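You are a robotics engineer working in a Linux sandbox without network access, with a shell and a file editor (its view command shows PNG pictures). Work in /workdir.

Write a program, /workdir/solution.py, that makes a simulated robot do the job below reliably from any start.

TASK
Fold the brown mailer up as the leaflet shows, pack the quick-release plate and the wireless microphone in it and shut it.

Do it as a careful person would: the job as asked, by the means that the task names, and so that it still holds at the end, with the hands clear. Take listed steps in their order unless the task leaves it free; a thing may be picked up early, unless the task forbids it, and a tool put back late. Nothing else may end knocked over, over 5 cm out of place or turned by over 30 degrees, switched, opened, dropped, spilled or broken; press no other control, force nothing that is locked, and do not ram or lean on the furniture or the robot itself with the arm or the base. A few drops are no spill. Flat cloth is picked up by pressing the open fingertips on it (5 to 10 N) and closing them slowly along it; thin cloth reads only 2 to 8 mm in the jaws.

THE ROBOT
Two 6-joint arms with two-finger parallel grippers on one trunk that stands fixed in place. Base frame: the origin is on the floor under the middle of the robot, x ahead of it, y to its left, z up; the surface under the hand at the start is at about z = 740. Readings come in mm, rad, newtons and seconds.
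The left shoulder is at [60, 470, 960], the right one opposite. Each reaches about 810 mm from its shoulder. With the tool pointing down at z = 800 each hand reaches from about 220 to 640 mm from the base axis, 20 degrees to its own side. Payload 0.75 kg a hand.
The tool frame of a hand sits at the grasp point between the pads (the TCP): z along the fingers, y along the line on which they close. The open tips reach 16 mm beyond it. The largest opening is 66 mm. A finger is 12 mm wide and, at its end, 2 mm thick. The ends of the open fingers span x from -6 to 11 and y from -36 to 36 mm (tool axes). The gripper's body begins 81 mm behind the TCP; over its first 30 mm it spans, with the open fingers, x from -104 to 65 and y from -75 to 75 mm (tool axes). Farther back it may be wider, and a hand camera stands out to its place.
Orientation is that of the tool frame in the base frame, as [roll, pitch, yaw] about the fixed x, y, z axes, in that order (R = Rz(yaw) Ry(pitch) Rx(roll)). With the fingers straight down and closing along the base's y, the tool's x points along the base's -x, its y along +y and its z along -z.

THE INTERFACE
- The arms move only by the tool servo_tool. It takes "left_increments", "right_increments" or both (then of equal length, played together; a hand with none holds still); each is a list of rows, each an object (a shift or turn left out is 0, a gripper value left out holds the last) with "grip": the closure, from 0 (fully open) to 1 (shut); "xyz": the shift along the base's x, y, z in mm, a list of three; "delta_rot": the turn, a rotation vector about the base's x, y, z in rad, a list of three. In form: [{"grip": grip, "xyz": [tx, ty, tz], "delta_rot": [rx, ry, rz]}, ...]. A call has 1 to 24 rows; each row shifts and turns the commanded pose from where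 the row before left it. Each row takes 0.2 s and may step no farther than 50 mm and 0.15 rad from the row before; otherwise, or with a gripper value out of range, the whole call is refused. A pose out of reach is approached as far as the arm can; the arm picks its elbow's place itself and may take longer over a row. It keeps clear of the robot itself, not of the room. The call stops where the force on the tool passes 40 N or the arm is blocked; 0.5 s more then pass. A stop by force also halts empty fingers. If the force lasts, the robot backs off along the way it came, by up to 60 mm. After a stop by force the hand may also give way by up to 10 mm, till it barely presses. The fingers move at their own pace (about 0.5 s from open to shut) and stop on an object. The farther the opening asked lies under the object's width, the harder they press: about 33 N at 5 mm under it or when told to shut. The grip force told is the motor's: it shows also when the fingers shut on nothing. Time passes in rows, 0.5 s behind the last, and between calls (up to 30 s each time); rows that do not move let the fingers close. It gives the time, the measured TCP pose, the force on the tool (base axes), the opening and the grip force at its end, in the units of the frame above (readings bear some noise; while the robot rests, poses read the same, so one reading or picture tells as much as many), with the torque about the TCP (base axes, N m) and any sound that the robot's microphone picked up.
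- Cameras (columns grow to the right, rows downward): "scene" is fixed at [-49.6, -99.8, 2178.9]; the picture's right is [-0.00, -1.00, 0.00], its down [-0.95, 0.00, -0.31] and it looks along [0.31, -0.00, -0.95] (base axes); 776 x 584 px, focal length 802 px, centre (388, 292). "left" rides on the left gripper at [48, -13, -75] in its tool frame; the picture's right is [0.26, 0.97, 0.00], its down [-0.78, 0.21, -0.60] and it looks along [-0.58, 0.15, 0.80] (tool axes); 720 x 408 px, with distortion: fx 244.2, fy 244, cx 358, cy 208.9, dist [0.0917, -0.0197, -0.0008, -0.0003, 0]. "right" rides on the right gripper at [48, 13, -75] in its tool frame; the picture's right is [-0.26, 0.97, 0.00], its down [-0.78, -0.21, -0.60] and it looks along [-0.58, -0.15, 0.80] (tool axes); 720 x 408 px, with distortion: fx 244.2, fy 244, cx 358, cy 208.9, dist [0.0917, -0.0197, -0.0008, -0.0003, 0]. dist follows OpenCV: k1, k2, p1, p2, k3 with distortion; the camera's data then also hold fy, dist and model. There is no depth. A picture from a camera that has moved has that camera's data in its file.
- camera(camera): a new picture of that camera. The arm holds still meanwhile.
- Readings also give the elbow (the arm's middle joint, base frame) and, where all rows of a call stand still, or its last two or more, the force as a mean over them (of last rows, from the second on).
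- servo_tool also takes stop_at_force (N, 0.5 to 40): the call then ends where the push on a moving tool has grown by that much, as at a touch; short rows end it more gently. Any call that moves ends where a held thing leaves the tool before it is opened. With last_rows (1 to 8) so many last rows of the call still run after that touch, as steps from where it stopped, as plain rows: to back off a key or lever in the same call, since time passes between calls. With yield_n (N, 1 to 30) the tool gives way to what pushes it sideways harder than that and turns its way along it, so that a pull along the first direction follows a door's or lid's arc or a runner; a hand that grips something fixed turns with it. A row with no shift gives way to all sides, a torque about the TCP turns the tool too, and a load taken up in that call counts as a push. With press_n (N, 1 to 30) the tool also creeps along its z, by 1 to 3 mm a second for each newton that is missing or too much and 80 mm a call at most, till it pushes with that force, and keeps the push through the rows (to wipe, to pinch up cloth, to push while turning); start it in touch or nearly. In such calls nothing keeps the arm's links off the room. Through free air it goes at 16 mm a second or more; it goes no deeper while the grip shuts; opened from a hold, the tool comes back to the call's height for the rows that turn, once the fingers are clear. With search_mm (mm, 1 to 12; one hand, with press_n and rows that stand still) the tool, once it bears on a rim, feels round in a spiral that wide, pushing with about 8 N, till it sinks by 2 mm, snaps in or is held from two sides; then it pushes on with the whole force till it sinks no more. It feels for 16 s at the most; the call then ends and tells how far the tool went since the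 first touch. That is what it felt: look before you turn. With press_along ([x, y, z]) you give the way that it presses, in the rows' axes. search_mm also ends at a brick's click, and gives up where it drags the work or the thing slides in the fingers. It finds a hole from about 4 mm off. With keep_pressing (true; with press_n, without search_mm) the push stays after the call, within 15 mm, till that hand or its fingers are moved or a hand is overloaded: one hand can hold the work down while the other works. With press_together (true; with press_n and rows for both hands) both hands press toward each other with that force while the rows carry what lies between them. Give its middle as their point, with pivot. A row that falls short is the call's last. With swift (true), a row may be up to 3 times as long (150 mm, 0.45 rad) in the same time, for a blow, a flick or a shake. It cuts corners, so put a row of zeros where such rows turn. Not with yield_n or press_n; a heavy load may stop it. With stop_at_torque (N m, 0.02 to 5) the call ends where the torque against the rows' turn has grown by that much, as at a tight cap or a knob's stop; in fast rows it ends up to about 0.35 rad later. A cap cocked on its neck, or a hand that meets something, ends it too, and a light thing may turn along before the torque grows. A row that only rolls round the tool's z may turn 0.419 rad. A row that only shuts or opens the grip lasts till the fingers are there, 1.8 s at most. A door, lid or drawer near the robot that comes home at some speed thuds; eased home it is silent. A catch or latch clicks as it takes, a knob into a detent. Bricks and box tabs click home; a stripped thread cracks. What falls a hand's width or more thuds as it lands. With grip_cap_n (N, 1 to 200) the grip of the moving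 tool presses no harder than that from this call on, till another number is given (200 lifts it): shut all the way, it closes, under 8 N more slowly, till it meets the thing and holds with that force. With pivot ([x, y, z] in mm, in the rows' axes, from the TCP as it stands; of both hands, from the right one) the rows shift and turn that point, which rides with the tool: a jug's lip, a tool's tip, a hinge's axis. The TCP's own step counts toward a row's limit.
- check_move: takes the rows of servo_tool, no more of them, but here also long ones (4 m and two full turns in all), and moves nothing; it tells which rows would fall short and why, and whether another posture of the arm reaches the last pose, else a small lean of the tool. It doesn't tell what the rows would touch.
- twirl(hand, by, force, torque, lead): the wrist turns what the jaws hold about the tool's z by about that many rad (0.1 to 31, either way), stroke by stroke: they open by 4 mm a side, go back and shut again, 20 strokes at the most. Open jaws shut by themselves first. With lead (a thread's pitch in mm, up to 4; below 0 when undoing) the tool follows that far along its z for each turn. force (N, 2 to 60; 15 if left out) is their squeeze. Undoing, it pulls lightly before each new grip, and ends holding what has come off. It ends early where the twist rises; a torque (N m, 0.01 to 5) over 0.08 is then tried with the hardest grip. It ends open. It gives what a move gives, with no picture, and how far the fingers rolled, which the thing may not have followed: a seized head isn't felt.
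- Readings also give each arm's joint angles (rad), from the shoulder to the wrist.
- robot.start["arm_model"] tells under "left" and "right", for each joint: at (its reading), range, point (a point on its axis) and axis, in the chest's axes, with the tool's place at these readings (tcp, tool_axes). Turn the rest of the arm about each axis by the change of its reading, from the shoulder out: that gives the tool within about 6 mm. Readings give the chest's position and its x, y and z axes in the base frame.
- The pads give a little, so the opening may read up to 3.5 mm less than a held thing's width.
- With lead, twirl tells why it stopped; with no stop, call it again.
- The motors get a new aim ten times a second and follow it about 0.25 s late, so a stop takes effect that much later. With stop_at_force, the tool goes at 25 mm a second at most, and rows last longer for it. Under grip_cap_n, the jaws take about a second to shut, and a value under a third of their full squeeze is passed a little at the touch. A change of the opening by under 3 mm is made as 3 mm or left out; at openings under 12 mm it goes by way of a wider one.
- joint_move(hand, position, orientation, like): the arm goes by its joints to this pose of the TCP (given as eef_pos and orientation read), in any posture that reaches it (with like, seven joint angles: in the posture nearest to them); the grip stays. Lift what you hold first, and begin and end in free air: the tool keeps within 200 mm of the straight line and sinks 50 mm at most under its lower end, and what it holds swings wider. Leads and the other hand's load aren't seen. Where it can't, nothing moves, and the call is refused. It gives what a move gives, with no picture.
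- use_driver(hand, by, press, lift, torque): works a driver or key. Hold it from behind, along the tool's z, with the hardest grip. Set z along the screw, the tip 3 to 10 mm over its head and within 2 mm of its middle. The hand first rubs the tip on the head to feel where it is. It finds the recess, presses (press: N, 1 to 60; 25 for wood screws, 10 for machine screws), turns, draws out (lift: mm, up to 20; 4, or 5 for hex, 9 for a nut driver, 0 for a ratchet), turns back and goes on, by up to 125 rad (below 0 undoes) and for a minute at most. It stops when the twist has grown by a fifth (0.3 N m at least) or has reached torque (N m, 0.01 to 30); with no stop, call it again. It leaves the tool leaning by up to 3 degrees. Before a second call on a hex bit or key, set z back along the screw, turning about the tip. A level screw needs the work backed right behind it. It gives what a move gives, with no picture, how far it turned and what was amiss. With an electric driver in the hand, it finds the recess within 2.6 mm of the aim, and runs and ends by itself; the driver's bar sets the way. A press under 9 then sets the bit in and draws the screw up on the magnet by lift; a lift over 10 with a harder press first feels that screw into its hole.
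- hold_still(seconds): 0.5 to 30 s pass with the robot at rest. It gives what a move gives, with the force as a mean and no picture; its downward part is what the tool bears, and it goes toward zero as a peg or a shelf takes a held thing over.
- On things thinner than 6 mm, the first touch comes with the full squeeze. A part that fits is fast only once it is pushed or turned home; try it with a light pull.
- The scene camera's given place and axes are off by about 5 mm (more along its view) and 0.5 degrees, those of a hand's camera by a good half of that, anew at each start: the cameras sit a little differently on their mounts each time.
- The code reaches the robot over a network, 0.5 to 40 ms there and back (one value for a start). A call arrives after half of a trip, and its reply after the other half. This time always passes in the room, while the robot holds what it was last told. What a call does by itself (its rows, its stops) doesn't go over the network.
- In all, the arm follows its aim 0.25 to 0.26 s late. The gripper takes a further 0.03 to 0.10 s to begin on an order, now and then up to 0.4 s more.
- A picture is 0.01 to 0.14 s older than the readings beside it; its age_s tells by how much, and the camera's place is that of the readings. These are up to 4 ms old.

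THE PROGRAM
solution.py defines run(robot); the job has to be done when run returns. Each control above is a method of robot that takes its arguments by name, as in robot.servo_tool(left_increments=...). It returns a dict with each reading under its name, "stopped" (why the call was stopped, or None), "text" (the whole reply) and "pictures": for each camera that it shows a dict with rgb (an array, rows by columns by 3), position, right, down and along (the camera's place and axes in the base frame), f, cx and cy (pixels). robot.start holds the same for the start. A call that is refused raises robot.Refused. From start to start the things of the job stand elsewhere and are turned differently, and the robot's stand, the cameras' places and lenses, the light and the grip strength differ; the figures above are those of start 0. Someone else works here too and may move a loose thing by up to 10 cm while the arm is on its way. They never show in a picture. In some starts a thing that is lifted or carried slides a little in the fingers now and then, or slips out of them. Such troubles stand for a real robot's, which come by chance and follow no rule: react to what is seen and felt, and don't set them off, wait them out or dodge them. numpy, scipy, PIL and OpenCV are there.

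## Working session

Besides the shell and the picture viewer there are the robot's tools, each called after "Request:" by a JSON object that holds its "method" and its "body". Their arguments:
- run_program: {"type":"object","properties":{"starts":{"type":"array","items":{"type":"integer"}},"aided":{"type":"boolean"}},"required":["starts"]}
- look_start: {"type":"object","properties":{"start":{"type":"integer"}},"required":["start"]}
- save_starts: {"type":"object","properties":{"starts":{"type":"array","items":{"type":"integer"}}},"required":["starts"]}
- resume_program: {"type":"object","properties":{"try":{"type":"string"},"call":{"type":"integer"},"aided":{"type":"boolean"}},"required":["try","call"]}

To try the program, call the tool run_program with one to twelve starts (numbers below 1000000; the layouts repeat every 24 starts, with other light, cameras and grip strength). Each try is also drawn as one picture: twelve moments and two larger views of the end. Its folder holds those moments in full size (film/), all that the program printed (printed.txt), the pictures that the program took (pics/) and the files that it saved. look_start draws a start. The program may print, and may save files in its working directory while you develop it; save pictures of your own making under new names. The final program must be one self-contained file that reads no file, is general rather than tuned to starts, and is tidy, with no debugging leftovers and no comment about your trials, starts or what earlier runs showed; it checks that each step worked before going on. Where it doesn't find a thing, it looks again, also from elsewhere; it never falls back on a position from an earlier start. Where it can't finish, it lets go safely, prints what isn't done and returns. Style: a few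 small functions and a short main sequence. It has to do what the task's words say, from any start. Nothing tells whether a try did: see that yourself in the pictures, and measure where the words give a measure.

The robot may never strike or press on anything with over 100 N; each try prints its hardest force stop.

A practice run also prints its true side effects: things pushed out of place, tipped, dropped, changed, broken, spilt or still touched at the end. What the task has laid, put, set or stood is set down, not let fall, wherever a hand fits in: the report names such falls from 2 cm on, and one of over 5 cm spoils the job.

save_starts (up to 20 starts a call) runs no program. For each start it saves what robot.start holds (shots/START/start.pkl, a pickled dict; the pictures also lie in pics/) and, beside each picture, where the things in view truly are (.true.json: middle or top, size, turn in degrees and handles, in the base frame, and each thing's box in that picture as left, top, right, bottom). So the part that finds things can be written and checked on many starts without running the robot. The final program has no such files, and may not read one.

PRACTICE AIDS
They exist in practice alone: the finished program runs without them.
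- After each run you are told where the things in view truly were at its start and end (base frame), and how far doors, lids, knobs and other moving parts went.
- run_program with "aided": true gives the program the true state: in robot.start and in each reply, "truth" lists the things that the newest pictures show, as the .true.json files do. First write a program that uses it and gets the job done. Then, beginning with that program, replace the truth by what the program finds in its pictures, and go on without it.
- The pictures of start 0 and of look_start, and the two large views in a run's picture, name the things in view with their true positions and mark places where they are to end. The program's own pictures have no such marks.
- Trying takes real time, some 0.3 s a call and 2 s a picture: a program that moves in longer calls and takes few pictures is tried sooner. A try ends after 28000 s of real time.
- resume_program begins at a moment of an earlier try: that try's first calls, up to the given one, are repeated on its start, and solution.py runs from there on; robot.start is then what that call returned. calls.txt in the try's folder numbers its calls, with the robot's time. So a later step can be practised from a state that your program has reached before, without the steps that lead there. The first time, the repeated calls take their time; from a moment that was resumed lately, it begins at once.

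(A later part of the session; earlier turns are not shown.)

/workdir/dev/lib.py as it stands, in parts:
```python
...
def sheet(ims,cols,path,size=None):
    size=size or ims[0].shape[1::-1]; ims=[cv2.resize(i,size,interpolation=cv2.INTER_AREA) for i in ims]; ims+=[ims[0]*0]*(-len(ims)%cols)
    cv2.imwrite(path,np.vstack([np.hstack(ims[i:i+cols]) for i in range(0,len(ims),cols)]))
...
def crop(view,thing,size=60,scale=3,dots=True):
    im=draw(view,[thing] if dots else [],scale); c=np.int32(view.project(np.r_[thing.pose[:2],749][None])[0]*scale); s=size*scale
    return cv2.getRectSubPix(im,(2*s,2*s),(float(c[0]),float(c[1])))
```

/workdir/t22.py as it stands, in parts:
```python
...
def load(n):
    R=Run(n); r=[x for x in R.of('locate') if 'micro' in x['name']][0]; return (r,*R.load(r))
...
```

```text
truly, parts that move: brown mailer left wall top turns from 90 (shut) to 0 (open) degrees: 0 at the start, 0 to 98.4 on the way, 80.5 at the end; brown mailer left outer wall turns from 90 (shut) to 0 (open) degrees: 0 at the start, -0.1 to 90.4 on the way, 89.6 at the end; brown mailer left inner wall turns from 90 (shut) to 0 (open) degrees: 0 at the start, 0 to 110.4 on the way, 98.8 at the end; brown mailer left back ear turns from 90 (shut) to 0 (open) degrees: 0 at the start, -17 to 165 on the way, 89.6 at the end; brown mailer right front ear turns from 90 (shut) to 0 (open) degrees: -0 at the start, -17 to 168.7 on the way, 89.5 at the end; brown mailer front wall turns from 90 (shut) to 0 (open) degrees: 0 at the start, -0.6 to 139.1 on the way, 89.3 at the end; brown mailer left front ear turns from 90 (shut) to 0 (open) degrees: -0 at the start, -15.7 to 170.4 on the way, 89.5 at the end; brown mailer left lid wing turns from 90 (shut) to 0 (open) degrees: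 0 at the start, 0 to 102.9 on the way, 89.1 at the end
Backing off: the item is not in the fingers
The mailer is folded, packed and shut.

start 210: the program ran to its end; ended at 968 s after 571 calls; force stops 0; side effects: none; picture: runs/086_start210/film.png
truly, at the start (base frame, mm): brown mailer middle [362.0, -87.0, 741.0], turned -71.0 degrees; quick-release plate middle [555.0, 177.0, 748.0], turned -87.0 degrees; brown mailer inside top [366.0, -86.0, 743.0], turned -71.0 degrees; wireless microphone middle [568.0, -228.0, 749.0], turned 86.0 degrees; brown mailer right inner wall middle [426.0, -276.0, 741.0], turned to 0.0 degrees (shut 90.0, open 0.0); brown mailer right wall top middle [415.0, -243.0, 741.0], turned to 0.0 degrees (shut 90.0, open 0.0); brown mailer right outer wall middle [403.0, -210.0, 741.0], turned to 0.0 degrees (shut 90.0, open 0.0); brown mailer right back ear middle [488.0, -174.0, 741.0], turned to 0.0 degrees (shut 90.0, open 0.0); brown mailer right front ear middle [314.0, -232.0, 741.0], turned to -0.0 degrees (shut 90.0, open 0.0); brown mailer right lid wing middle [573.0, -132.0, 741.0], turned to 0.0 degrees (shut 90.0, open 0.0); brown mailer back wall middle [450.0, -57.0, 741.0], turned to -0.0 degrees (shut 90.0, open 0.0); brown mailer front wall middle [274.0, -117.0, 741.0], turned to 0.0 degrees (shut 90.0, open 0.0); brown mailer lid middle [537.0, -28.0, 741.0], turned to -0.0 degrees (shut 90.0, open 0.0); folded teal t-shirt middle [379.0, 1009.0, 771.0], turned -89.0 degrees; leaflet middle [808.0, -405.0, 873.0], turned -97.0 degrees; folded teal t-shirt middle [370.0, 1012.0, 750.0], turned -91.0 degrees
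truly, at the end (base frame, mm): brown mailer left wall top middle [360.0, 95.0, 805.0], turned to 80.6 degrees (shut 90.0, open 0.0); brown mailer right wall top middle [360.0, -96.0, 805.0], turned to 79.9 degrees (shut 90.0, open 0.0); brown mailer left outer wall middle [360.0, 98.0, 773.0], turned to 89.6 degrees (shut 90.0, open 0.0); brown mailer right outer wall middle [360.0, -99.0, 773.0], turned to 89.6 degrees (shut 90.0, open 0.0); brown mailer left inner wall middle [360.0, 91.0, 775.0], turned to 98.7 degrees (shut 90.0, open 0.0); brown mailer right inner wall middle [360.0, -92.0, 775.0], turned to 99.3 degrees (shut 90.0, open 0.0); brown mailer left lid wing middle [361.0, 87.0, 779.0], turned to 89.1 degrees (shut 90.0, open 0.0); brown mailer lid middle [361.0, -1.0, 802.0], turned to 91.2 degrees (shut 90.0, open 0.0); brown mailer front wall middle [298.0, 0.0, 773.0], turned to 89.3 degrees (shut 90.0, open 0.0); brown mailer tuck flap middle [301.0, 0.0, 772.0], turned to 88.4 degrees (shut 90.0, open 0.0); brown mailer back wall middle [421.0, -1.0, 773.0], turned to 91.0 degrees (shut 90.0, open 0.0)
truly, parts that move: brown mailer right inner wall turns from 90 (shut) to 0 (open) degrees: 0 at the start, 0 to 109.4 on the way, 99.3 at the end; brown mailer right wall top turns from 90 (shut) to 0 (open) degrees: 0 at the start, 0 to 98.2 on the way, 79.9 at the end; brown mailer right outer wall turns from 90 (shut) to 0 (open) degrees: 0 at the start, -0.1 to 96.2 on the way, 89.6 at the end; brown mailer right back ear turns from 90 (shut) to 0 (open) degrees: 0 at the start, -17.1 to 165.5 on the way, 89.5 at the end; brown mailer right front ear turns from 90 (shut) to 0 (open) degrees: -0 at the start, -16.2 to 169.4 on the way, 89.5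 at the end; brown mailer right lid wing turns from 90 (shut) to 0 (open) degrees: 0 at the start, 0 to 104.9 on the way, 89.1 at the end; brown mailer back wall turns from 90 (shut) to 0 (open) degrees: -0 at the start, -0.4 to 139.1 on the way, 91 at the end; brown mailer front wall turns from 90 (shut) to 0 (open) degrees: 0 at the start, -0.5 to 139.6 on the way, 89.3 at the end
The mailer is folded, packed and shut.

start 211: the program ran to its end; ended at 988 s after 591 calls; force stops 0; side effects: none; picture: runs/086_start211/film.png
truly, at the start (base frame, mm): brown mailer middle [411.0, -49.0, 741.0], turned 138.0 degrees; quick-release plate middle [476.0, 329.0, 748.0], turned 112.0 degrees; brown mailer inside top [409.0, -52.0, 743.0], turned 138.0 degrees; wireless microphone middle [407.0, -409.0, 749.0], turned 137.0 degrees; brown mailer left back ear middle [440.0, -199.0, 741.0], turned to 0.0 degrees (shut 90.0, open 0.0); brown mailer left lid wing middle [368.0, -260.0, 741.0], turned to 0.0 degrees (shut 90.0, open 0.0); brown mailer left outer wall middle [507.0, -137.0, 741.0], turned to 0.0 degrees (shut 90.0, open 0.0); brown mailer left wall top middle [533.0, -160.0, 741.0], turned to 0.0 degrees (shut 90.0, open 0.0); brown mailer right front ear middle [383.0, 101.0, 741.0], turned to -0.0 degrees (shut 90.0, open 0.0); brown mailer back wall middle [349.0, -118.0, 741.0], turned to -0.0 degrees (shut 90.0, open 0.0); brown mailer lid middle [287.0, -185.0, 741.0], turned to -0.0 degrees (shut 90.0, open 0.0); brown mailer right wall top middle [290.0, 62.0, 741.0], turned to 0.0 degrees (shut 90.0, open 0.0); brown mailer left inner wall middle [559.0, -183.0, 741.0], turned to 0.0 degrees (shut 90.0, open 0.0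); brown mailer right inner wall middle [264.0, 85.0, 741.0], turned to 0.0 degrees (shut 90.0, open 0.0); brown mailer right outer wall middle [315.0, 39.0, 741.0], turned to 0.0 degrees (shut 90.0, open 0.0); brown mailer tuck flap middle [228.0, -250.0, 741.0], turned to -0.0 degrees (shut 90.0, open 0.0)
truly, at the end (base frame, mm): brown mailer left wall top middle [362.0, 102.0, 805.0], turned to 80.2 degrees (shut 90.0, open 0.0); brown mailer left outer wall middle [362.0, 105.0, 773.0], turned to 89.6 degrees (shut 90.0, open 0.0); brown mailer left inner wall middle [363.0, 98.0, 775.0], turned to 99.1 degrees (shut 90.0, open 0.0); brown mailer right wall top middle [369.0, -89.0, 805.0], turned to 79.9 degrees (shut 90.0, open 0.0); brown mailer left lid wing middle [363.0, 94.0, 779.0], turned to 89.1 degrees (shut 90.0, open 0.0); brown mailer right outer wall middle [369.0, -92.0, 773.0], turned to 89.6 degrees (shut 90.0, open 0.0); brown mailer right inner wall middle [369.0, -85.0, 775.0], turned to 99.3 degrees (shut 90.0, open 0.0); brown mailer lid middle [366.0, 7.0, 802.0], turned to 91.3 degrees (shut 90.0, open 0.0); brown mailer front wall middle [304.0, 4.0, 773.0], turned to 89.2 degrees (shut 90.0, open 0.0); brown mailer tuck flap middle [307.0, 5.0, 772.0], turned to 88.3 degrees (shut 90.0, open 0.0); brown mailer back wall middle [427.0, 9.0, 773.0], turned to 90.9 degrees (shut 90.0, open 0.0); leaflet middle [764.0, -386.0, 873.0], turned -89.0 degrees
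truly, parts that move: brown mailer left back ear turns from 90 (shut) to 0 (open) degrees: 0 at the start, -17.1 to 164.1 on the way, 89.5 at the end; brown mailer left lid wing turns from 90 (shut) to 0 (open) degrees: 0 at the start, 0 to 102 on the way, 89.1 at the end; brown mailer left outer wall turns from 90 (shut) to 0 (open) degrees: 0 at the start, -0.1 to 90.4 on the way, 89.6 at the end; brown mailer left wall top turns from 90 (shut) to 0 (open) degrees: 0 at the start, 0 to 98.2 on the way, 80.2 at the end; brown mailer right front ear turns from 90 (shut) to 0 (open) degrees: -0 at the start, -16.2 to 171.3 on the way, 89.5 at the end; brown mailer back wall turns from 90 (shut) to 0 (open) degrees: -0 at the start, -0.3 to 138.8 on the way, 90.9 at the end; brown mailer lid turns from 90 (shut) to 0 (open) degrees: -0 at the start, -1.9 to 91.3 on the way, 91.3 at the end; brown mailer right wall top turns from 90 (shut) to 0 (open) degrees: 0 at the start, 0 to 94.9 on the way, 79.9 at the end
The mailer is folded, packed and shut.

start 212: the program ran to its end; ended at 1082 s after 675 calls; force stops 0; side effects: none; picture: runs/086_start212/film.png
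truly, at the start (base frame, mm): brown mailer middle [373.0, -49.0, 741.0], turned 161.0 degrees; quick-release plate middle [310.0, 246.0, 748.0], turned -78.0 degrees; brown mailer inside top [371.0, -53.0, 743.0], turned 161.0 degrees; wireless microphone middle [484.0, -358.0, 749.0], turned 75.0 degrees; brown mailer right front ear middle [287.0, 77.0, 741.0], turned to -0.0 degrees (shut 90.0, open 0.0); brown mailer front wall middle [403.0, 38.0, 741.0], turned to 0.0 degrees (shut 90.0, open 0.0); brown mailer lid middle [313.0, -224.0, 741.0], turned to -0.0 degrees (shut 90.0, open 0.0); brown mailer right outer wall middle [250.0, -7.0, 741.0], turned to 0.0 degrees (shut 90.0, open 0.0); brown mailer left lid wing middle [417.0, -261.0, 741.0], turned to 0.0 degrees (shut 90.0, open 0.0); brown mailer back wall middle [342.0, -137.0, 741.0], turned to -0.0 degrees (shut 90.0, open 0.0); brown mailer right wall top middle [217.0, 4.0, 741.0], turned to 0.0 degrees (shut 90.0, open 0.0); brown mailer tuck flap middle [284.0, -307.0, 741.0], turned to -0.0 degrees (shut 90.0, open 0.0); brown mailer left back ear middle [459.0, -176.0, 741.0], turned to 0.0 degrees (shut 90.0, open 0.0); brown mailer right inner wall middle [184.0, 15.0, 741.0], turned to 0.0 degrees (shut 90.0, open 0.0); brown mailer right lid wing middle [208.0, -189.0, 741.0], turned to 0.0 degrees (shut 90.0, open 0.0); brown mailer left front ear middle [518.0, -2.0, 741.0], turned to -0.0 degrees (shut 90.0, open 0.0)
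truly, at the end (base frame, mm): brown mailer left wall top middle [364.0, 99.0, 805.0], turned to 80.1 degrees (shut 90.0, open 0.0); brown mailer right wall top middle [362.0, -91.0, 805.0], turned to 81.5 degrees (shut 90.0, open 0.0); brown mailer left outer wall middle [364.0, 102.0, 773.0], turned to 89.6 degrees (shut 90.0, open 0.0); brown mailer left inner wall middle [364.0, 95.0, 775.0], turned to 99.2 degrees (shut 90.0, open 0.0); brown mailer right outer wall middle [362.0, -95.0, 773.0], turned to 89.6 degrees (shut 90.0, open 0.0); brown mailer left lid wing middle [365.0, 91.0, 779.0], turned to 89.1 degrees (shut 90.0, open 0.0); brown mailer right inner wall middle [362.0, -87.0, 774.0], turned to 97.8 degrees (shut 90.0, open 0.0); brown mailer lid middle [364.0, 4.0, 802.0], turned to 91.2 degrees (shut 90.0, open 0.0); brown mailer front wall middle [301.0, 5.0, 773.0], turned to 89.2 degrees (shut 90.0, open 0.0); brown mailer tuck flap middle [304.0, 5.0, 772.0], turned to 88.4 degrees (shut 90.0, open 0.0); brown mailer back wall middle [424.0, 3.0, 773.0], turned to 91.0 degrees (shut 90.0, open 0.0); leaflet middle [707.0, -413.0, 873.0], turned -88.0 degrees
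truly, parts that move: brown mailer right front ear turns from 90 (shut) to 0 (open) degrees: -0 at the start, -16.2 to 170.8 on the way, 89.5 at the end; brown mailer front wall turns from 90 (shut) to 0 (open) degrees: 0 at the start, 0 to 139 on the way, 89.2 at the end; brown mailer lid turns from 90 (shut) to 0 (open) degrees: -0 at the start, -1.6 to 91.2 on the way, 91.2 at the end; brown mailer right outer wall turns from 90 (shut) to 0 (open) degrees: 0 at the start, -0.1 to 96.2 on the way, 89.6 at the end; brown mailer left lid wing turns from 90 (shut) to 0 (open) degrees: 0 at the start, 0 to 105.3 on the way, 89.1 at the end; brown mailer back wall turns from 90 (shut) to 0 (open) degrees: -0 at the start, -0.3 to 138.5 on the way, 91 at the end; brown mailer right wall top turns from 90 (shut) to 0 (open) degrees: 0 at the start, 0 to 98.1 on the way, 81.5 at the end; brown mailer tuck flap turns from 90 (shut) to 0 (open) degrees: -0 at the start, -0 to 114.3 on the way, 88.4 at the end
Backing off: the item is not in the fingers
The mailer is folded, packed and shut.

start 213: the program ran to its end; ended at 936 s after 552 calls; force stops 0; side effects: none; picture: runs/086_start213/film.png
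truly, at the start (base frame, mm): brown mailer middle [321.0, -18.0, 741.0], turned -61.0 degrees; quick-release plate middle [570.0, 232.0, 748.0], turned 66.0 degrees; brown mailer inside top [324.0, -16.0, 743.0], turned -61.0 degrees; wireless microphone middle [286.0, -317.0, 749.0], turned -12.0 degrees; brown mailer right inner wall middle [416.0, -192.0, 741.0], turned to 0.0 degrees (shut 90.0, open 0.0); brown mailer right wall top middle [400.0, -162.0, 741.0], turned to 0.0 degrees (shut 90.0, open 0.0); brown mailer right outer wall middle [383.0, -132.0, 741.0], turned to 0.0 degrees (shut 90.0, open 0.0); brown mailer right front ear middle [299.0, -169.0, 741.0], turned to -0.0 degrees (shut 90.0, open 0.0); brown mailer right back ear middle [460.0, -81.0, 741.0], turned to 0.0 degrees (shut 90.0, open 0.0); leaflet middle [679.0, -386.0, 873.0], turned -103.0 degrees; brown mailer right lid wing middle [536.0, -26.0, 741.0], turned to 0.0 degrees (shut 90.0, open 0.0); brown mailer front wall middle [239.0, -62.0, 741.0], turned to 0.0 degrees (shut 90.0, open 0.0); brown mailer back wall middle [403.0, 27.0, 741.0], turned to -0.0 degrees (shut 90.0, open 0.0); folded teal t-shirt middle [328.0, 1009.0, 771.0], turned -89.0 degrees; folded teal t-shirt middle [320.0, 1013.0, 750.0], turned -91.0 degrees; brown mailer lid middle [483.0, 71.0, 741.0], turned to -0.0 degrees (shut 90.0, open 0.0)
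truly, at the end (base frame, mm): brown mailer left wall top middle [366.0, 98.0, 805.0], turned to 80.6 degrees (shut 90.0, open 0.0); brown mailer left outer wall middle [366.0, 101.0, 773.0], turned to 89.6 degrees (shut 90.0, open 0.0); brown mailer right wall top middle [368.0, -92.0, 805.0], turned to 81.7 degrees (shut 90.0, open 0.0); brown mailer left inner wall middle [366.0, 94.0, 775.0], turned to 98.6 degrees (shut 90.0, open 0.0); brown mailer right outer wall middle [368.0, -96.0, 773.0], turned to 89.6 degrees (shut 90.0, open 0.0); brown mailer left lid wing middle [367.0, 90.0, 779.0], turned to 89.1 degrees (shut 90.0, open 0.0); brown mailer right inner wall middle [368.0, -89.0, 774.0], turned to 97.6 degrees (shut 90.0, open 0.0); brown mailer right lid wing middle [369.0, -85.0, 779.0], turned to 89.1 degrees (shut 90.0, open 0.0); leaflet middle [679.0, -386.0, 873.0], turned -103.0 degrees; brown mailer lid middle [368.0, 3.0, 802.0], turned to 91.5 degrees (shut 90.0, open 0.0); brown mailer front wall middle [305.0, 2.0, 773.0], turned to 89.3 degrees (shut 90.0, open 0.0); brown mailer tuck flap middle [308.0, 2.0, 772.0], turned to 88.1 degrees (shut 90.0, open 0.0); brown mailer back wall middle [428.0, 4.0, 773.0], turned to 90.7 degrees (shut 90.0, open 0.0)
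truly, parts that move: brown mailer right inner wall turns from 90 (shut) to 0 (open) degrees: 0 at the start, 0 to 110.3 on the way, 97.6 at the end; brown mailer right wall top turns from 90 (shut) to 0 (open) degrees: 0 at the start, 0 to 98.3 on the way, 81.7 at the end; brown mailer right outer wall turns from 90 (shut) to 0 (open) degrees: 0 at the start, -0.1 to 96.3 on the way, 89.6 at the end; brown mailer right front ear turns from 90 (shut) to 0 (open) degrees: -0 at the start, -16.2 to 171.6 on the way, 89.5 at the end; brown mailer right back ear turns from 90 (shut) to 0 (open) degrees: 0 at the start, -17 to 165.2 on the way, 89.5 at the end; brown mailer right lid wing turns from 90 (shut) to 0 (open) degrees: 0 at the start, 0 to 100.8 on the way, 89.1 at the end; brown mailer front wall turns from 90 (shut) to 0 (open) degrees: 0 at the start, -0.7 to 139.3 on the way, 89.3 at the end; brown mailer back wall turns from 90 (shut) to 0 (open) degrees: -0 at the start, -0 to 138.8 on the way, 90.7 at the end
The mailer is folded, packed and shut.

start 214: the program ran to its end; ended at 1007 s after 604 calls; force stops 0; side effects: none; picture: runs/086_start214/film.png
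truly, at the start (base frame, mm): brown mailer middle [367.0, -24.0, 741.0], turned -161.0 degrees; quick-release plate middle [423.0, 269.0, 748.0], turned -108.0 degrees; brown mailer inside top [368.0, -28.0, 743.0], turned -161.0 degrees; wireless microphone middle [400.0, -438.0, 749.0], turned -165.0 degrees; brown mailer right lid wing middle [323.0, -236.0, 741.0], turned to 0.0 degrees (shut 90.0, open 0.0); brown mailer lid middle [427.0, -199.0, 741.0], turned to -0.0 degrees (shut 90.0, open 0.0); brown mailer right back ear middle [281.0, -151.0, 741.0], turned to 0.0 degrees (shut 90.0, open 0.0); brown mailer back wall middle [397.0, -112.0, 741.0], turned to -0.0 degrees (shut 90.0, open 0.0); brown mailer tuck flap middle [456.0, -281.0, 741.0], turned to -0.0 degrees (shut 90.0, open 0.0); brown mailer left lid wing middle [532.0, -163.0, 741.0], turned to 0.0 degrees (shut 90.0, open 0.0); brown mailer right outer wall middle [244.0, -67.0, 741.0], turned to 0.0 degrees (shut 90.0, open 0.0); brown mailer right wall top middle [211.0, -78.0, 741.0], turned to 0.0 degrees (shut 90.0, open 0.0); brown mailer left back ear middle [512.0, -71.0, 741.0], turned to 0.0 degrees (shut 90.0, open 0.0); brown mailer right inner wall middle [178.0, -90.0, 741.0], turned to 0.0 degrees (shut 90.0, open 0.0); brown mailer front wall middle [336.0, 63.0, 741.0], turned to 0.0 degrees (shut 90.0, open 0.0); brown mailer right front ear middle [221.0, 22.0, 741.0], turned to -0.0 degrees (shut 90.0, open 0.0)
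truly, at the end (base frame, mm): brown mailer left wall top middle [359.0, 96.0, 805.0], turned to 79.8 degrees (shut 90.0, open 0.0); brown mailer right wall top middle [361.0, -94.0, 805.0], turned to 80.1 degrees (shut 90.0, open 0.0); brown mailer left outer wall middle [359.0, 100.0, 773.0], turned to 89.6 degrees (shut 90.0, open 0.0); brown mailer right outer wall middle [361.0, -97.0, 773.0], turned to 89.6 degrees (shut 90.0, open 0.0); brown mailer left inner wall middle [359.0, 93.0, 775.0], turned to 99.4 degrees (shut 90.0, open 0.0); brown mailer right inner wall middle [361.0, -90.0, 775.0], turned to 99.1 degrees (shut 90.0, open 0.0); brown mailer left lid wing middle [360.0, 89.0, 779.0], turned to 89.1 degrees (shut 90.0, open 0.0); brown mailer right lid wing middle [361.0, -86.0, 779.0], turned to 89.1 degrees (shut 90.0, open 0.0); brown mailer lid middle [361.0, 1.0, 802.0], turned to 91.5 degrees (shut 90.0, open 0.0); brown mailer front wall middle [298.0, 1.0, 773.0], turned to 89.3 degrees (shut 90.0, open 0.0); brown mailer tuck flap middle [301.0, 1.0, 772.0], turned to 88.1 degrees (shut 90.0, open 0.0); brown mailer back wall middle [421.0, 2.0, 773.0], turned to 90.7 degrees (shut 90.0, open 0.0); leaflet middle [715.0, -410.0, 873.0], turned -88.0 degrees
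truly, parts that move: brown mailer right lid wing turns from 90 (shut) to 0 (open) degrees: 0 at the start, -0.4 to 103.3 on the way, 89.1 at the end; brown mailer lid turns from 90 (shut) to 0 (open) degrees: -0 at the start, -1.7 to 91.5 on the way, 91.5 at the end; brown mailer right back ear turns from 90 (shut) to 0 (open) degrees: 0 at the start, -16.9 to 165 on the way, 89.6 at the end; brown mailer back wall turns from 90 (shut) to 0 (open) degrees: -0 at the start, -0.3 to 139.3 on the way, 90.7 at the end; brown mailer tuck flap turns from 90 (shut) to 0 (open) degrees: -0 at the start, -0 to 118.8 on the way, 88.1 at the end; brown mailer left lid wing turns from 90 (shut) to 0 (open) degrees: 0 at the start, 0 to 103.2 on the way, 89.1 at the end; brown mailer right outer wall turns from 90 (shut) to 0 (open) degrees: 0 at the start, -0.1 to 96.6 on the way, 89.6 at the end; brown mailer right wall top turns from 90 (shut) to 0 (open) degrees: 0 at the start, -0.3 to 98 on the way, 80.1 at the end
The mailer is folded, packed and shut.

start 215: the program ran to its end; ended at 994 s after 608 calls; force stops 0; side effects: none; picture: runs/086_start215/film.png
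truly, at the start (base frame, mm): brown mailer middle [345.0, -53.0, 741.0], turned -77.0 degrees; quick-release plate middle [568.0, 166.0, 748.0], turned 88.0 degrees; brown mailer inside top [349.0, -52.0, 743.0], turned -77.0 degrees; wireless microphone middle [495.0, -396.0, 749.0], turned 46.0 degrees; brown mailer right inner wall middle [390.0, -247.0, 741.0], turned to 0.0 degrees (shut 90.0, open 0.0); brown mailer right wall top middle [382.0, -213.0, 741.0], turned to 0.0 degrees (shut 90.0, open 0.0); brown mailer right back ear middle [462.0, -151.0, 741.0], turned to 0.0 degrees (shut 90.0, open 0.0); brown mailer right outer wall middle [374.0, -180.0, 741.0], turned to 0.0 degrees (shut 90.0, open 0.0); leaflet middle [739.0, -340.0, 873.0], turned -81.0 degrees; brown mailer right lid wing middle [550.0, -118.0, 741.0], turned to 0.0 degrees (shut 90.0, open 0.0); brown mailer right front ear middle [283.0, -193.0, 741.0], turned to -0.0 degrees (shut 90.0, open 0.0); brown mailer back wall middle [435.0, -32.0, 741.0], turned to -0.0 degrees (shut 90.0, open 0.0); brown mailer lid middle [524.0, -11.0, 741.0], turned to -0.0 degrees (shut 90.0, open 0.0); brown mailer front wall middle [254.0, -74.0, 741.0], turned to 0.0 degrees (shut 90.0, open 0.0); brown mailer tuck flap middle [610.0, 9.0, 741.0], turned to -0.0 degrees (shut 90.0, open 0.0); folded teal t-shirt middle [329.0, 1009.0, 771.0], turned -89.0 degrees
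truly, at the end (base frame, mm): brown mailer middle [358.0, -8.0, 741.0], turned -89.0 degrees; brown mailer right wall top middle [361.0, -103.0, 805.0], turned to 81.6 degrees (shut 90.0, open 0.0); brown mailer right outer wall middle [361.0, -106.0, 773.0], turned to 89.6 degrees (shut 90.0, open 0.0); brown mailer right inner wall middle [360.0, -99.0, 774.0], turned to 97.7 degrees (shut 90.0, open 0.0); brown mailer left wall top middle [356.0, 87.0, 805.0], turned to 80.3 degrees (shut 90.0, open 0.0); brown mailer left outer wall middle [356.0, 90.0, 773.0], turned to 89.6 degrees (shut 90.0, open 0.0); brown mailer left inner wall middle [356.0, 83.0, 775.0], turned to 99.0 degrees (shut 90.0, open 0.0); brown mailer left lid wing middle [357.0, 79.0, 779.0], turned to 89.1 degrees (shut 90.0, open 0.0); brown mailer lid middle [359.0, -8.0, 802.0], turned to 91.3 degrees (shut 90.0, open 0.0); brown mailer front wall middle [296.0, -10.0, 773.0], turned to 89.2 degrees (shut 90.0, open 0.0); brown mailer tuck flap middle [299.0, -9.0, 772.0], turned to 88.3 degrees (shut 90.0, open 0.0); brown mailer back wall middle [419.0, -7.0, 773.0], turned to 90.9 degrees (shut 90.0, open 0.0); leaflet middle [739.0, -340.0, 873.0], turned -81.0 degrees
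truly, parts that move: brown mailer right inner wall turns from 90 (shut) to 0 (open) degrees: 0 at the start, 0 to 110.5 on the way, 97.7 at the end; brown mailer right wall top turns from 90 (shut) to 0 (open) degrees: 0 at the start, 0 to 99 on the way, 81.6 at the end; brown mailer right back ear turns from 90 (shut) to 0 (open) degrees: 0 at the start, -17 to 166.4 on the way, 89.6 at the end; brown mailer right outer wall turns from 90 (shut) to 0 (open) degrees: 0 at the start, -0.1 to 95.5 on the way, 89.6 at the end; brown mailer right lid wing turns from 90 (shut) to 0 (open) degrees: 0 at the start, 0 to 106.8 on the way, 89.1 at the end; brown mailer right front ear turns from 90 (shut) to 0 (open) degrees: -0 at the start, -16.8 to 169.7 on the way, 89.5 at the end; brown mailer back wall turns from 90 (shut) to 0 (open) degrees: -0 at the start, -0.3 to 138.5 on the way, 90.9 at the end; brown mailer lid turns from 90 (shut) to 0 (open) degrees: -0 at the start, -2.8 to 91.3 on the way, 91.3 at the end
Backing off: the item is not in the fingers
The mailer is folded, packed and shut.

start 216: the program ran to its end; ended at 951 s after 574 calls; force stops 0; side effects: none; picture: runs/086_start216/film.png
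truly, at the start (base frame, mm): brown mailer middle [332.0, -108.0, 741.0], turned -110.0 degrees; quick-release plate middle [480.0, 315.0, 748.0], turned 138.0 degrees; brown mailer inside top [336.0, -109.0, 743.0], turned -110.0 degrees; wireless microphone middle [400.0, -347.0, 749.0], turned 119.0 degrees; brown mailer left wall top middle [390.0, 47.0, 741.0], turned to 0.0 degrees (shut 90.0, open 0.0); brown mailer left outer wall middle [378.0, 14.0, 741.0], turned to 0.0 degrees (shut 90.0, open 0.0); brown mailer left inner wall middle [402.0, 79.0, 741.0], turned to 0.0 degrees (shut 90.0, open 0.0); brown mailer left front ear middle [289.0, 39.0, 741.0], turned to -0.0 degrees (shut 90.0, open 0.0); brown mailer left back ear middle [461.0, -25.0, 741.0], turned to 0.0 degrees (shut 90.0, open 0.0); brown mailer right back ear middle [376.0, -254.0, 741.0], turned to 0.0 degrees (shut 90.0, open 0.0); brown mailer front wall middle [245.0, -76.0, 741.0], turned to 0.0 degrees (shut 90.0, open 0.0); brown mailer right wall top middle [275.0, -262.0, 741.0], turned to 0.0 degrees (shut 90.0, open 0.0); brown mailer right lid wing middle [468.0, -276.0, 741.0], turned to 0.0 degrees (shut 90.0, open 0.0); brown mailer right inner wall middle [263.0, -295.0, 741.0], turned to 0.0 degrees (shut 90.0, open 0.0); brown mailer right outer wall middle [287.0, -230.0, 741.0], turned to 0.0 degrees (shut 90.0, open 0.0); brown mailer back wall middle [420.0, -140.0, 741.0], turned to -0.0 degrees (shut 90.0, open 0.0)
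truly, at the end (base frame, mm): brown mailer middle [359.0, -3.0, 741.0], turned -87.0 degrees; brown mailer right wall top middle [364.0, -98.0, 805.0], turned to 81.2 degrees (shut 90.0, open 0.0); brown mailer left wall top middle [354.0, 92.0, 805.0], turned to 80.9 degrees (shut 90.0, open 0.0); brown mailer right outer wall middle [364.0, -101.0, 773.0], turned to 89.6 degrees (shut 90.0, open 0.0); brown mailer left outer wall middle [354.0, 96.0, 773.0], turned to 89.6 degrees (shut 90.0, open 0.0); brown mailer right inner wall middle [363.0, -94.0, 775.0], turned to 98.1 degrees (shut 90.0, open 0.0); brown mailer left inner wall middle [354.0, 89.0, 775.0], turned to 98.3 degrees (shut 90.0, open 0.0); brown mailer left lid wing middle [355.0, 85.0, 779.0], turned to 89.1 degrees (shut 90.0, open 0.0); brown mailer lid middle [359.0, -3.0, 802.0], turned to 91.0 degrees (shut 90.0, open 0.0); brown mailer front wall middle [297.0, -6.0, 773.0], turned to 89.2 degrees (shut 90.0, open 0.0); brown mailer back wall middle [420.0, 0.0, 773.0], turned to 91.2 degrees (shut 90.0, open 0.0); leaflet middle [728.0, -425.0, 873.0], turned -100.0 degrees
truly, parts that move: brown mailer left wall top turns from 90 (shut) to 0 (open) degrees: 0 at the start, -0.1 to 98.3 on the way, 80.9 at the end; brown mailer left outer wall turns from 90 (shut) to 0 (open) degrees: 0 at the start, -0.1 to 90.4 on the way, 89.6 at the end; brown mailer left inner wall turns from 90 (shut) to 0 (open) degrees: 0 at the start, 0 to 107.9 on the way, 98.3 at the end; brown mailer left front ear turns from 90 (shut) to 0 (open) degrees: -0 at the start, -16.1 to 171.4 on the way, 89.5 at the end; brown mailer left back ear turns from 90 (shut) to 0 (open) degrees: 0 at the start,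 -17.5 to 167.5 on the way, 89.6 at the end; brown mailer right back ear turns from 90 (shut) to 0 (open) degrees: 0 at the start, -16.8 to 163.1 on the way, 89.6 at the end; brown mailer front wall turns from 90 (shut) to 0 (open) degrees: 0 at the start, -0.2 to 139.3 on the way, 89.2 at the end; brown mailer right wall top turns from 90 (shut) to 0 (open) degrees: 0 at the start, 0 to 98.3 on the way, 81.2 at the end
The mailer is folded, packed and shut.

start 217: the program ran to its end; ended at 929 s after 557 calls; force stops 0; side effects: none; picture: runs/086_start217/film.png
truly, at the start (base frame, mm): brown mailer middle [294.0, -19.0, 741.0], turned -104.0 degrees; quick-release plate middle [388.0, 267.0, 748.0], turned -168.0 degrees; brown mailer inside top [298.0, -20.0, 743.0], turned -104.0 degrees; wireless microphone middle [448.0, -438.0, 749.0], turned 165.0 degrees; brown mailer left outer wall middle [325.0, 107.0, 741.0], turned to 0.0 degrees (shut 90.0, open 0.0); brown mailer left back ear middle [412.0, 78.0, 741.0], turned to 0.0 degrees (shut 90.0, open 0.0); brown mailer left wall top middle [333.0, 141.0, 741.0], turned to 0.0 degrees (shut 90.0, open 0.0); brown mailer left inner wall middle [341.0, 174.0, 741.0], turned to 0.0 degrees (shut 90.0, open 0.0); brown mailer back wall middle [385.0, -41.0, 741.0], turned to -0.0 degrees (shut 90.0, open 0.0); brown mailer left front ear middle [234.0, 121.0, 741.0], turned to -0.0 degrees (shut 90.0, open 0.0); brown mailer front wall middle [204.0, 2.0, 741.0], turned to 0.0 degrees (shut 90.0, open 0.0); brown mailer left lid wing middle [500.0, 44.0, 741.0], turned to 0.0 degrees (shut 90.0, open 0.0); brown mailer right back ear middle [354.0, -160.0, 741.0], turned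 to 0.0 degrees (shut 90.0, open 0.0); brown mailer lid middle [473.0, -63.0, 741.0], turned to -0.0 degrees (shut 90.0, open 0.0); brown mailer right lid wing middle [448.0, -171.0, 741.0], turned to 0.0 degrees (shut 90.0, open 0.0); brown mailer right wall top middle [255.0, -180.0, 741.0], turned to 0.0 degrees (shut 90.0, open 0.0)
truly, at the end (base frame, mm): brown mailer left wall top middle [351.0, 100.0, 805.0], turned to 80.6 degrees (shut 90.0, open 0.0); brown mailer left outer wall middle [351.0, 104.0, 773.0], turned to 89.6 degrees (shut 90.0, open 0.0); brown mailer right wall top middle [353.0, -90.0, 805.0], turned to 79.8 degrees (shut 90.0, open 0.0); brown mailer left inner wall middle [351.0, 97.0, 775.0], turned to 98.6 degrees (shut 90.0, open 0.0); brown mailer left lid wing middle [351.0, 93.0, 779.0], turned to 89.1 degrees (shut 90.0, open 0.0); brown mailer right outer wall middle [353.0, -93.0, 773.0], turned to 89.6 degrees (shut 90.0, open 0.0); brown mailer right inner wall middle [353.0, -86.0, 775.0], turned to 99.5 degrees (shut 90.0, open 0.0); brown mailer right lid wing middle [354.0, -82.0, 779.0], turned to 89.1 degrees (shut 90.0, open 0.0); leaflet middle [635.0, -442.0, 873.0], turned -87.0 degrees; brown mailer lid middle [353.0, 5.0, 802.0], turned to 91.5 degrees (shut 90.0, open 0.0); brown mailer tuck flap middle [293.0, 5.0, 772.0], turned to 88.1 degrees (shut 90.0, open 0.0); brown mailer front wall middle [290.0, 5.0, 773.0], turned to 89.3 degrees (shut 90.0, open 0.0); brown mailer back wall middle [413.0, 6.0, 773.0], turned to 90.7 degrees (shut 90.0, open 0.0)
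truly, parts that move: brown mailer left outer wall turns from 90 (shut) to 0 (open) degrees: 0 at the start, -0.1 to 90.4 on the way, 89.6 at the end; brown mailer left back ear turns from 90 (shut) to 0 (open) degrees: 0 at the start, -17.4 to 166.2 on the way, 89.6 at the end; brown mailer left wall top turns from 90 (shut) to 0 (open) degrees: 0 at the start, 0 to 99.4 on the way, 80.6 at the end; brown mailer left inner wall turns from 90 (shut) to 0 (open) degrees: 0 at the start, 0 to 110.1 on the way, 98.6 at the end; brown mailer back wall turns from 90 (shut) to 0 (open) degrees: -0 at the start, -0.4 to 138.9 on the way, 90.7 at the end; brown mailer left front ear turns from 90 (shut) to 0 (open) degrees: -0 at the start, -16.6 to 170.9 on the way, 89.5 at the end; brown mailer front wall turns from 90 (shut) to 0 (open) degrees: 0 at the start, -0.3 to 139.7 on the way, 89.3 at the end; brown mailer left lid wing turns from 90 (shut) to 0 (open) degrees: 0 at the start, 0 to 104.6 on the way, 89.1 at the end
The mailer is folded, packed and shut.

start 218: the program ran to its end; ended at 967 s after 585 calls; force stops 0; side effects: none; picture: runs/086_start218/film.png
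truly, at the start (base frame, mm): brown mailer middle [321.0, -17.0, 741.0], turned -107.0 degrees; quick-release plate middle [441.0, 317.0, 748.0], turned -82.0 degrees; brown mailer inside top [325.0, -18.0, 743.0], turned -107.0 degrees; wireless microphone middle [457.0, -281.0, 749.0], turned 89.0 degrees; brown mailer left inner wall middle [381.0, 173.0, 741.0], turned to 0.0 degrees (shut 90.0, open 0.0); brown mailer left wall top middle [371.0, 141.0, 741.0], turned to 0.0 degrees (shut 90.0, open 0.0); brown mailer left outer wall middle [360.0, 107.0, 741.0], turned to 0.0 degrees (shut 90.0, open 0.0); brown mailer left back ear middle [445.0, 73.0, 741.0], turned to 0.0 degrees (shut 90.0, open 0.0); brown mailer right outer wall middle [282.0, -141.0, 741.0], turned to 0.0 degrees (shut 90.0, open 0.0); brown mailer right back ear middle [372.0, -161.0, 741.0], turned to 0.0 degrees (shut 90.0, open 0.0); brown mailer left front ear middle [271.0, 128.0, 741.0], turned to -0.0 degrees (shut 90.0, open 0.0); brown mailer right wall top middle [272.0, -174.0, 741.0], turned to 0.0 degrees (shut 90.0, open 0.0); brown mailer back wall middle [410.0, -45.0, 741.0], turned to -0.0 degrees (shut 90.0, open 0.0); brown mailer right inner wall middle [261.0, -207.0, 741.0], turned to 0.0 degrees (shut 90.0, open 0.0); brown mailer right front ear middle [197.0, -106.0, 741.0], turned to -0.0 degrees (shut 90.0, open 0.0); brown mailer right lid wing middle [465.0, -178.0, 741.0], turned to 0.0 degrees (shut 90.0, open 0.0)
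truly, at the end (base frame, mm): brown mailer left wall top middle [343.0, 100.0, 805.0], turned to 79.4 degrees (shut 90.0, open 0.0); brown mailer left outer wall middle [343.0, 104.0, 773.0], turned to 89.7 degrees (shut 90.0, open 0.0); brown mailer right wall top middle [356.0, -90.0, 805.0], turned to 80.8 degrees (shut 90.0, open 0.0); brown mailer left inner wall middle [343.0, 97.0, 775.0], turned to 99.8 degrees (shut 90.0, open 0.0); brown mailer left lid wing middle [344.0, 93.0, 779.0], turned to 89.1 degrees (shut 90.0, open 0.0); brown mailer right outer wall middle [356.0, -93.0, 773.0], turned to 89.6 degrees (shut 90.0, open 0.0); brown mailer right inner wall middle [356.0, -86.0, 775.0], turned to 98.5 degrees (shut 90.0, open 0.0); brown mailer lid middle [350.0, 5.0, 802.0], turned to 91.5 degrees (shut 90.0, open 0.0); brown mailer tuck flap middle [291.0, 1.0, 772.0], turned to 88.1 degrees (shut 90.0, open 0.0); brown mailer front wall middle [288.0, 1.0, 773.0], turned to 89.2 degrees (shut 90.0, open 0.0); brown mailer back wall middle [411.0, 10.0, 773.0], turned to 90.7 degrees (shut 90.0, open 0.0); leaflet middle [727.0, -352.0, 873.0], turned -91.0 degrees
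truly, parts that move: brown mailer left inner wall turns from 90 (shut) to 0 (open) degrees: 0 at the start, 0 to 108.7 on the way, 99.8 at the end; brown mailer left wall top turns from 90 (shut) to 0 (open) degrees: 0 at the start, 0 to 98.3 on the way, 79.4 at the end; brown mailer left outer wall turns from 90 (shut) to 0 (open) degrees: 0 at the start, -0.2 to 90.4 on the way, 89.7 at the end; brown mailer left back ear turns from 90 (shut) to 0 (open) degrees: 0 at the start, -17.3 to 164.9 on the way, 89.6 at the end; brown mailer right outer wall turns from 90 (shut) to 0 (open) degrees: 0 at the start, -0.1 to 95.4 on the way, 89.6 at the end; brown mailer right back ear turns from 90 (shut) to 0 (open) degrees: 0 at the start, -16.4 to 163.8 on the way, 89.6 at the end; brown mailer left front ear turns from 90 (shut) to 0 (open) degrees: -0 at the start, -17 to 170.3 on the way, 89.6 at the end; brown mailer right wall top turns from 90 (shut) to 0 (open) degrees: 0 at the start, -0.1 to 98.2 on the way, 80.8 at the end
Backing off: a finger has landed on the quick-release plate
The mailer is folded, packed and shut.
```

```bash
cd /workdir && ls runs/086_start207 && ls runs/086_start207/film && ls runs/086_start207/pics | wc -l && ls runs/086_start207/pics | tail -50 | tr '\n' ' ' && tail -5 runs/086_start207/calls.txt | cut -c1-200
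```

```text
calls.txt
film
film.png
pics
printed.txt
solution.py
00_0s.png
01_52s.png
02_122s.png
03_180s.png
04_255s.png
05_374s.png
06_498s.png
07_580s.png
08_691s.png
09_771s.png
10_1004s.png
11_1059s.png
322
584_left.json 584_left.png 590_right.json 590_right.png 592_right.json 592_right.png 594_right.json 594_right.png 604_right.json 604_right.png 615_left.json 615_left.png 617_left.json 617_left.png 620_right.json 620_right.png 622_right.json 622_right.png 624_scene.json 624_scene.png 636_left.json 636_left.png 638_left.json 638_left.png 641_right.json 641_right.png 643_right.json 643_right.png 645_scene.json 645_scene.png 659_left.json 659_left.png 661_left.json 661_left.png 664_right.json 664_right.png 666_right.json 666_right.png 668_scene.json 668_scene.png 685_left.json 685_left.png 687_left.json 687_left.png 690_right.json 690_right.png 693_right.json 693_right.png 695_scene.json 695_scene.png 637 1055.0 s camera
638 1056.8 s joint_move
639 1056.8 s camera
640 1058.8 s joint_move
641 1058.8 s camera
```

View /workdir/runs/086_start212/film.png

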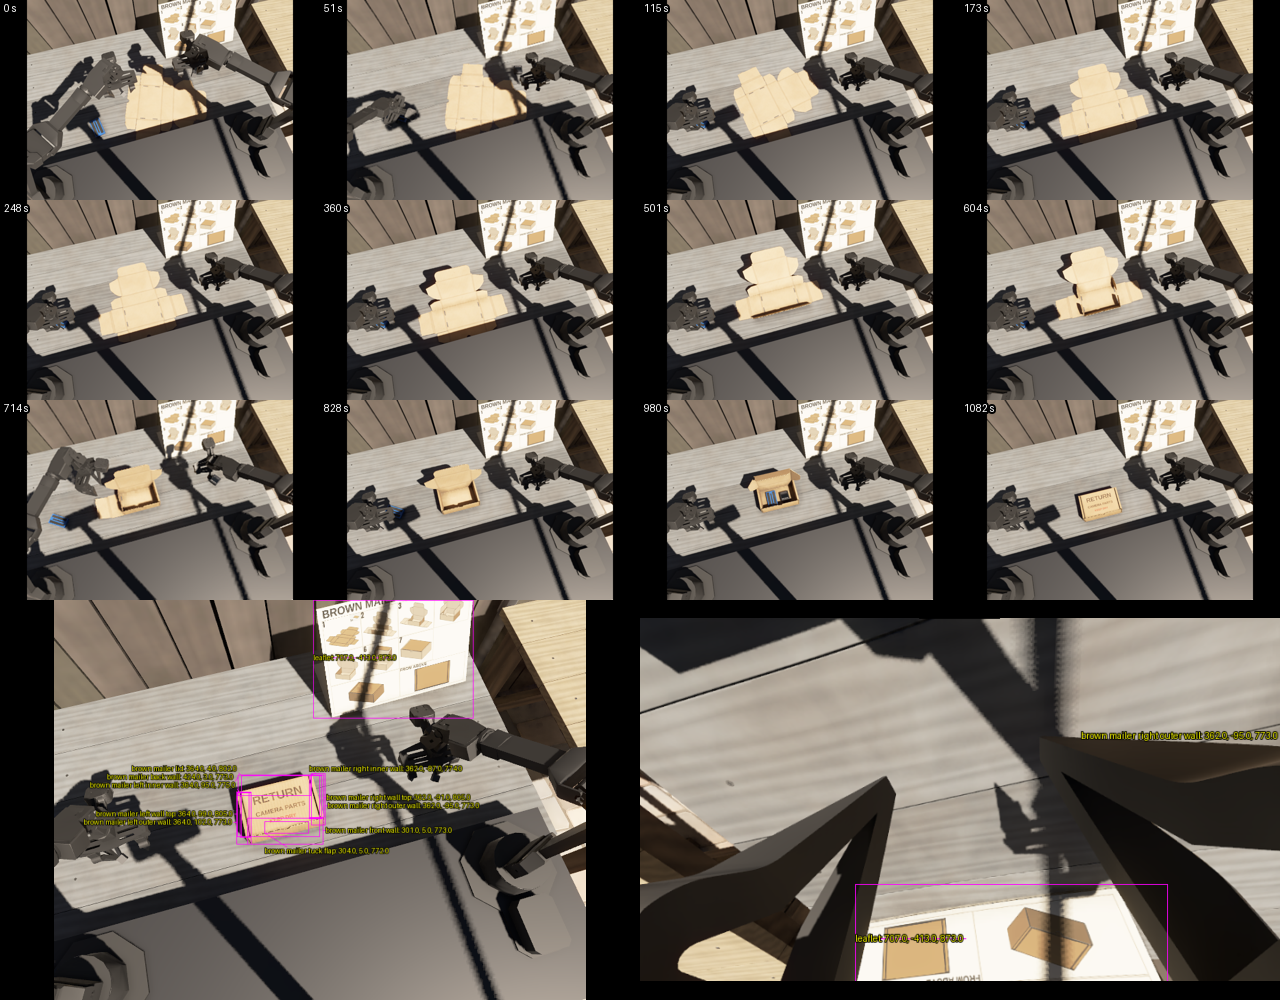

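```bash
cd /workdir && cat > sheet.py <<'E'
import sys,glob,json,numpy as np
from PIL import Image,ImageDraw
run=sys.argv[1]
ds=sorted(glob.glob(f'runs/{run}_start*'),key=lambda d:int(d.split('start')[1]))
W=210
sh=Image.new('RGB',(W*6,W*((len(ds)+2)//3)))
for n,d in enumerate(ds):
    ps=sorted(glob.glob(d+'/pics/*_scene.png'),key=lambda p:int(p.split('/')[-1].split('_')[0]))
    for k,p in enumerate((ps[-4],ps[-1])):
        j=json.load(open(p[:-3]+'json'))
        P=np.array([385,0,770])-np.array(j['position'])
        x=j['cx']+j['f']*(P@j['right'])/(P@j['along']); y=j['cy']+j['f']*(P@j['down'])/(P@j['along'])
        im=Image.open(p).crop((int(x-75),int(y-80),int(x+75),int(y+70))).resize((W,W),Image.LANCZOS)
        ImageDraw.Draw(im).text((3,3),d.split('start')[1],fill=(255,0,0))
        sh.paste(im,((n%3*2+k)*W,n//3*W))
sh.save('/tmp/sheet.png')
E
python3 sheet.py 086
```

```text
(no output)
```

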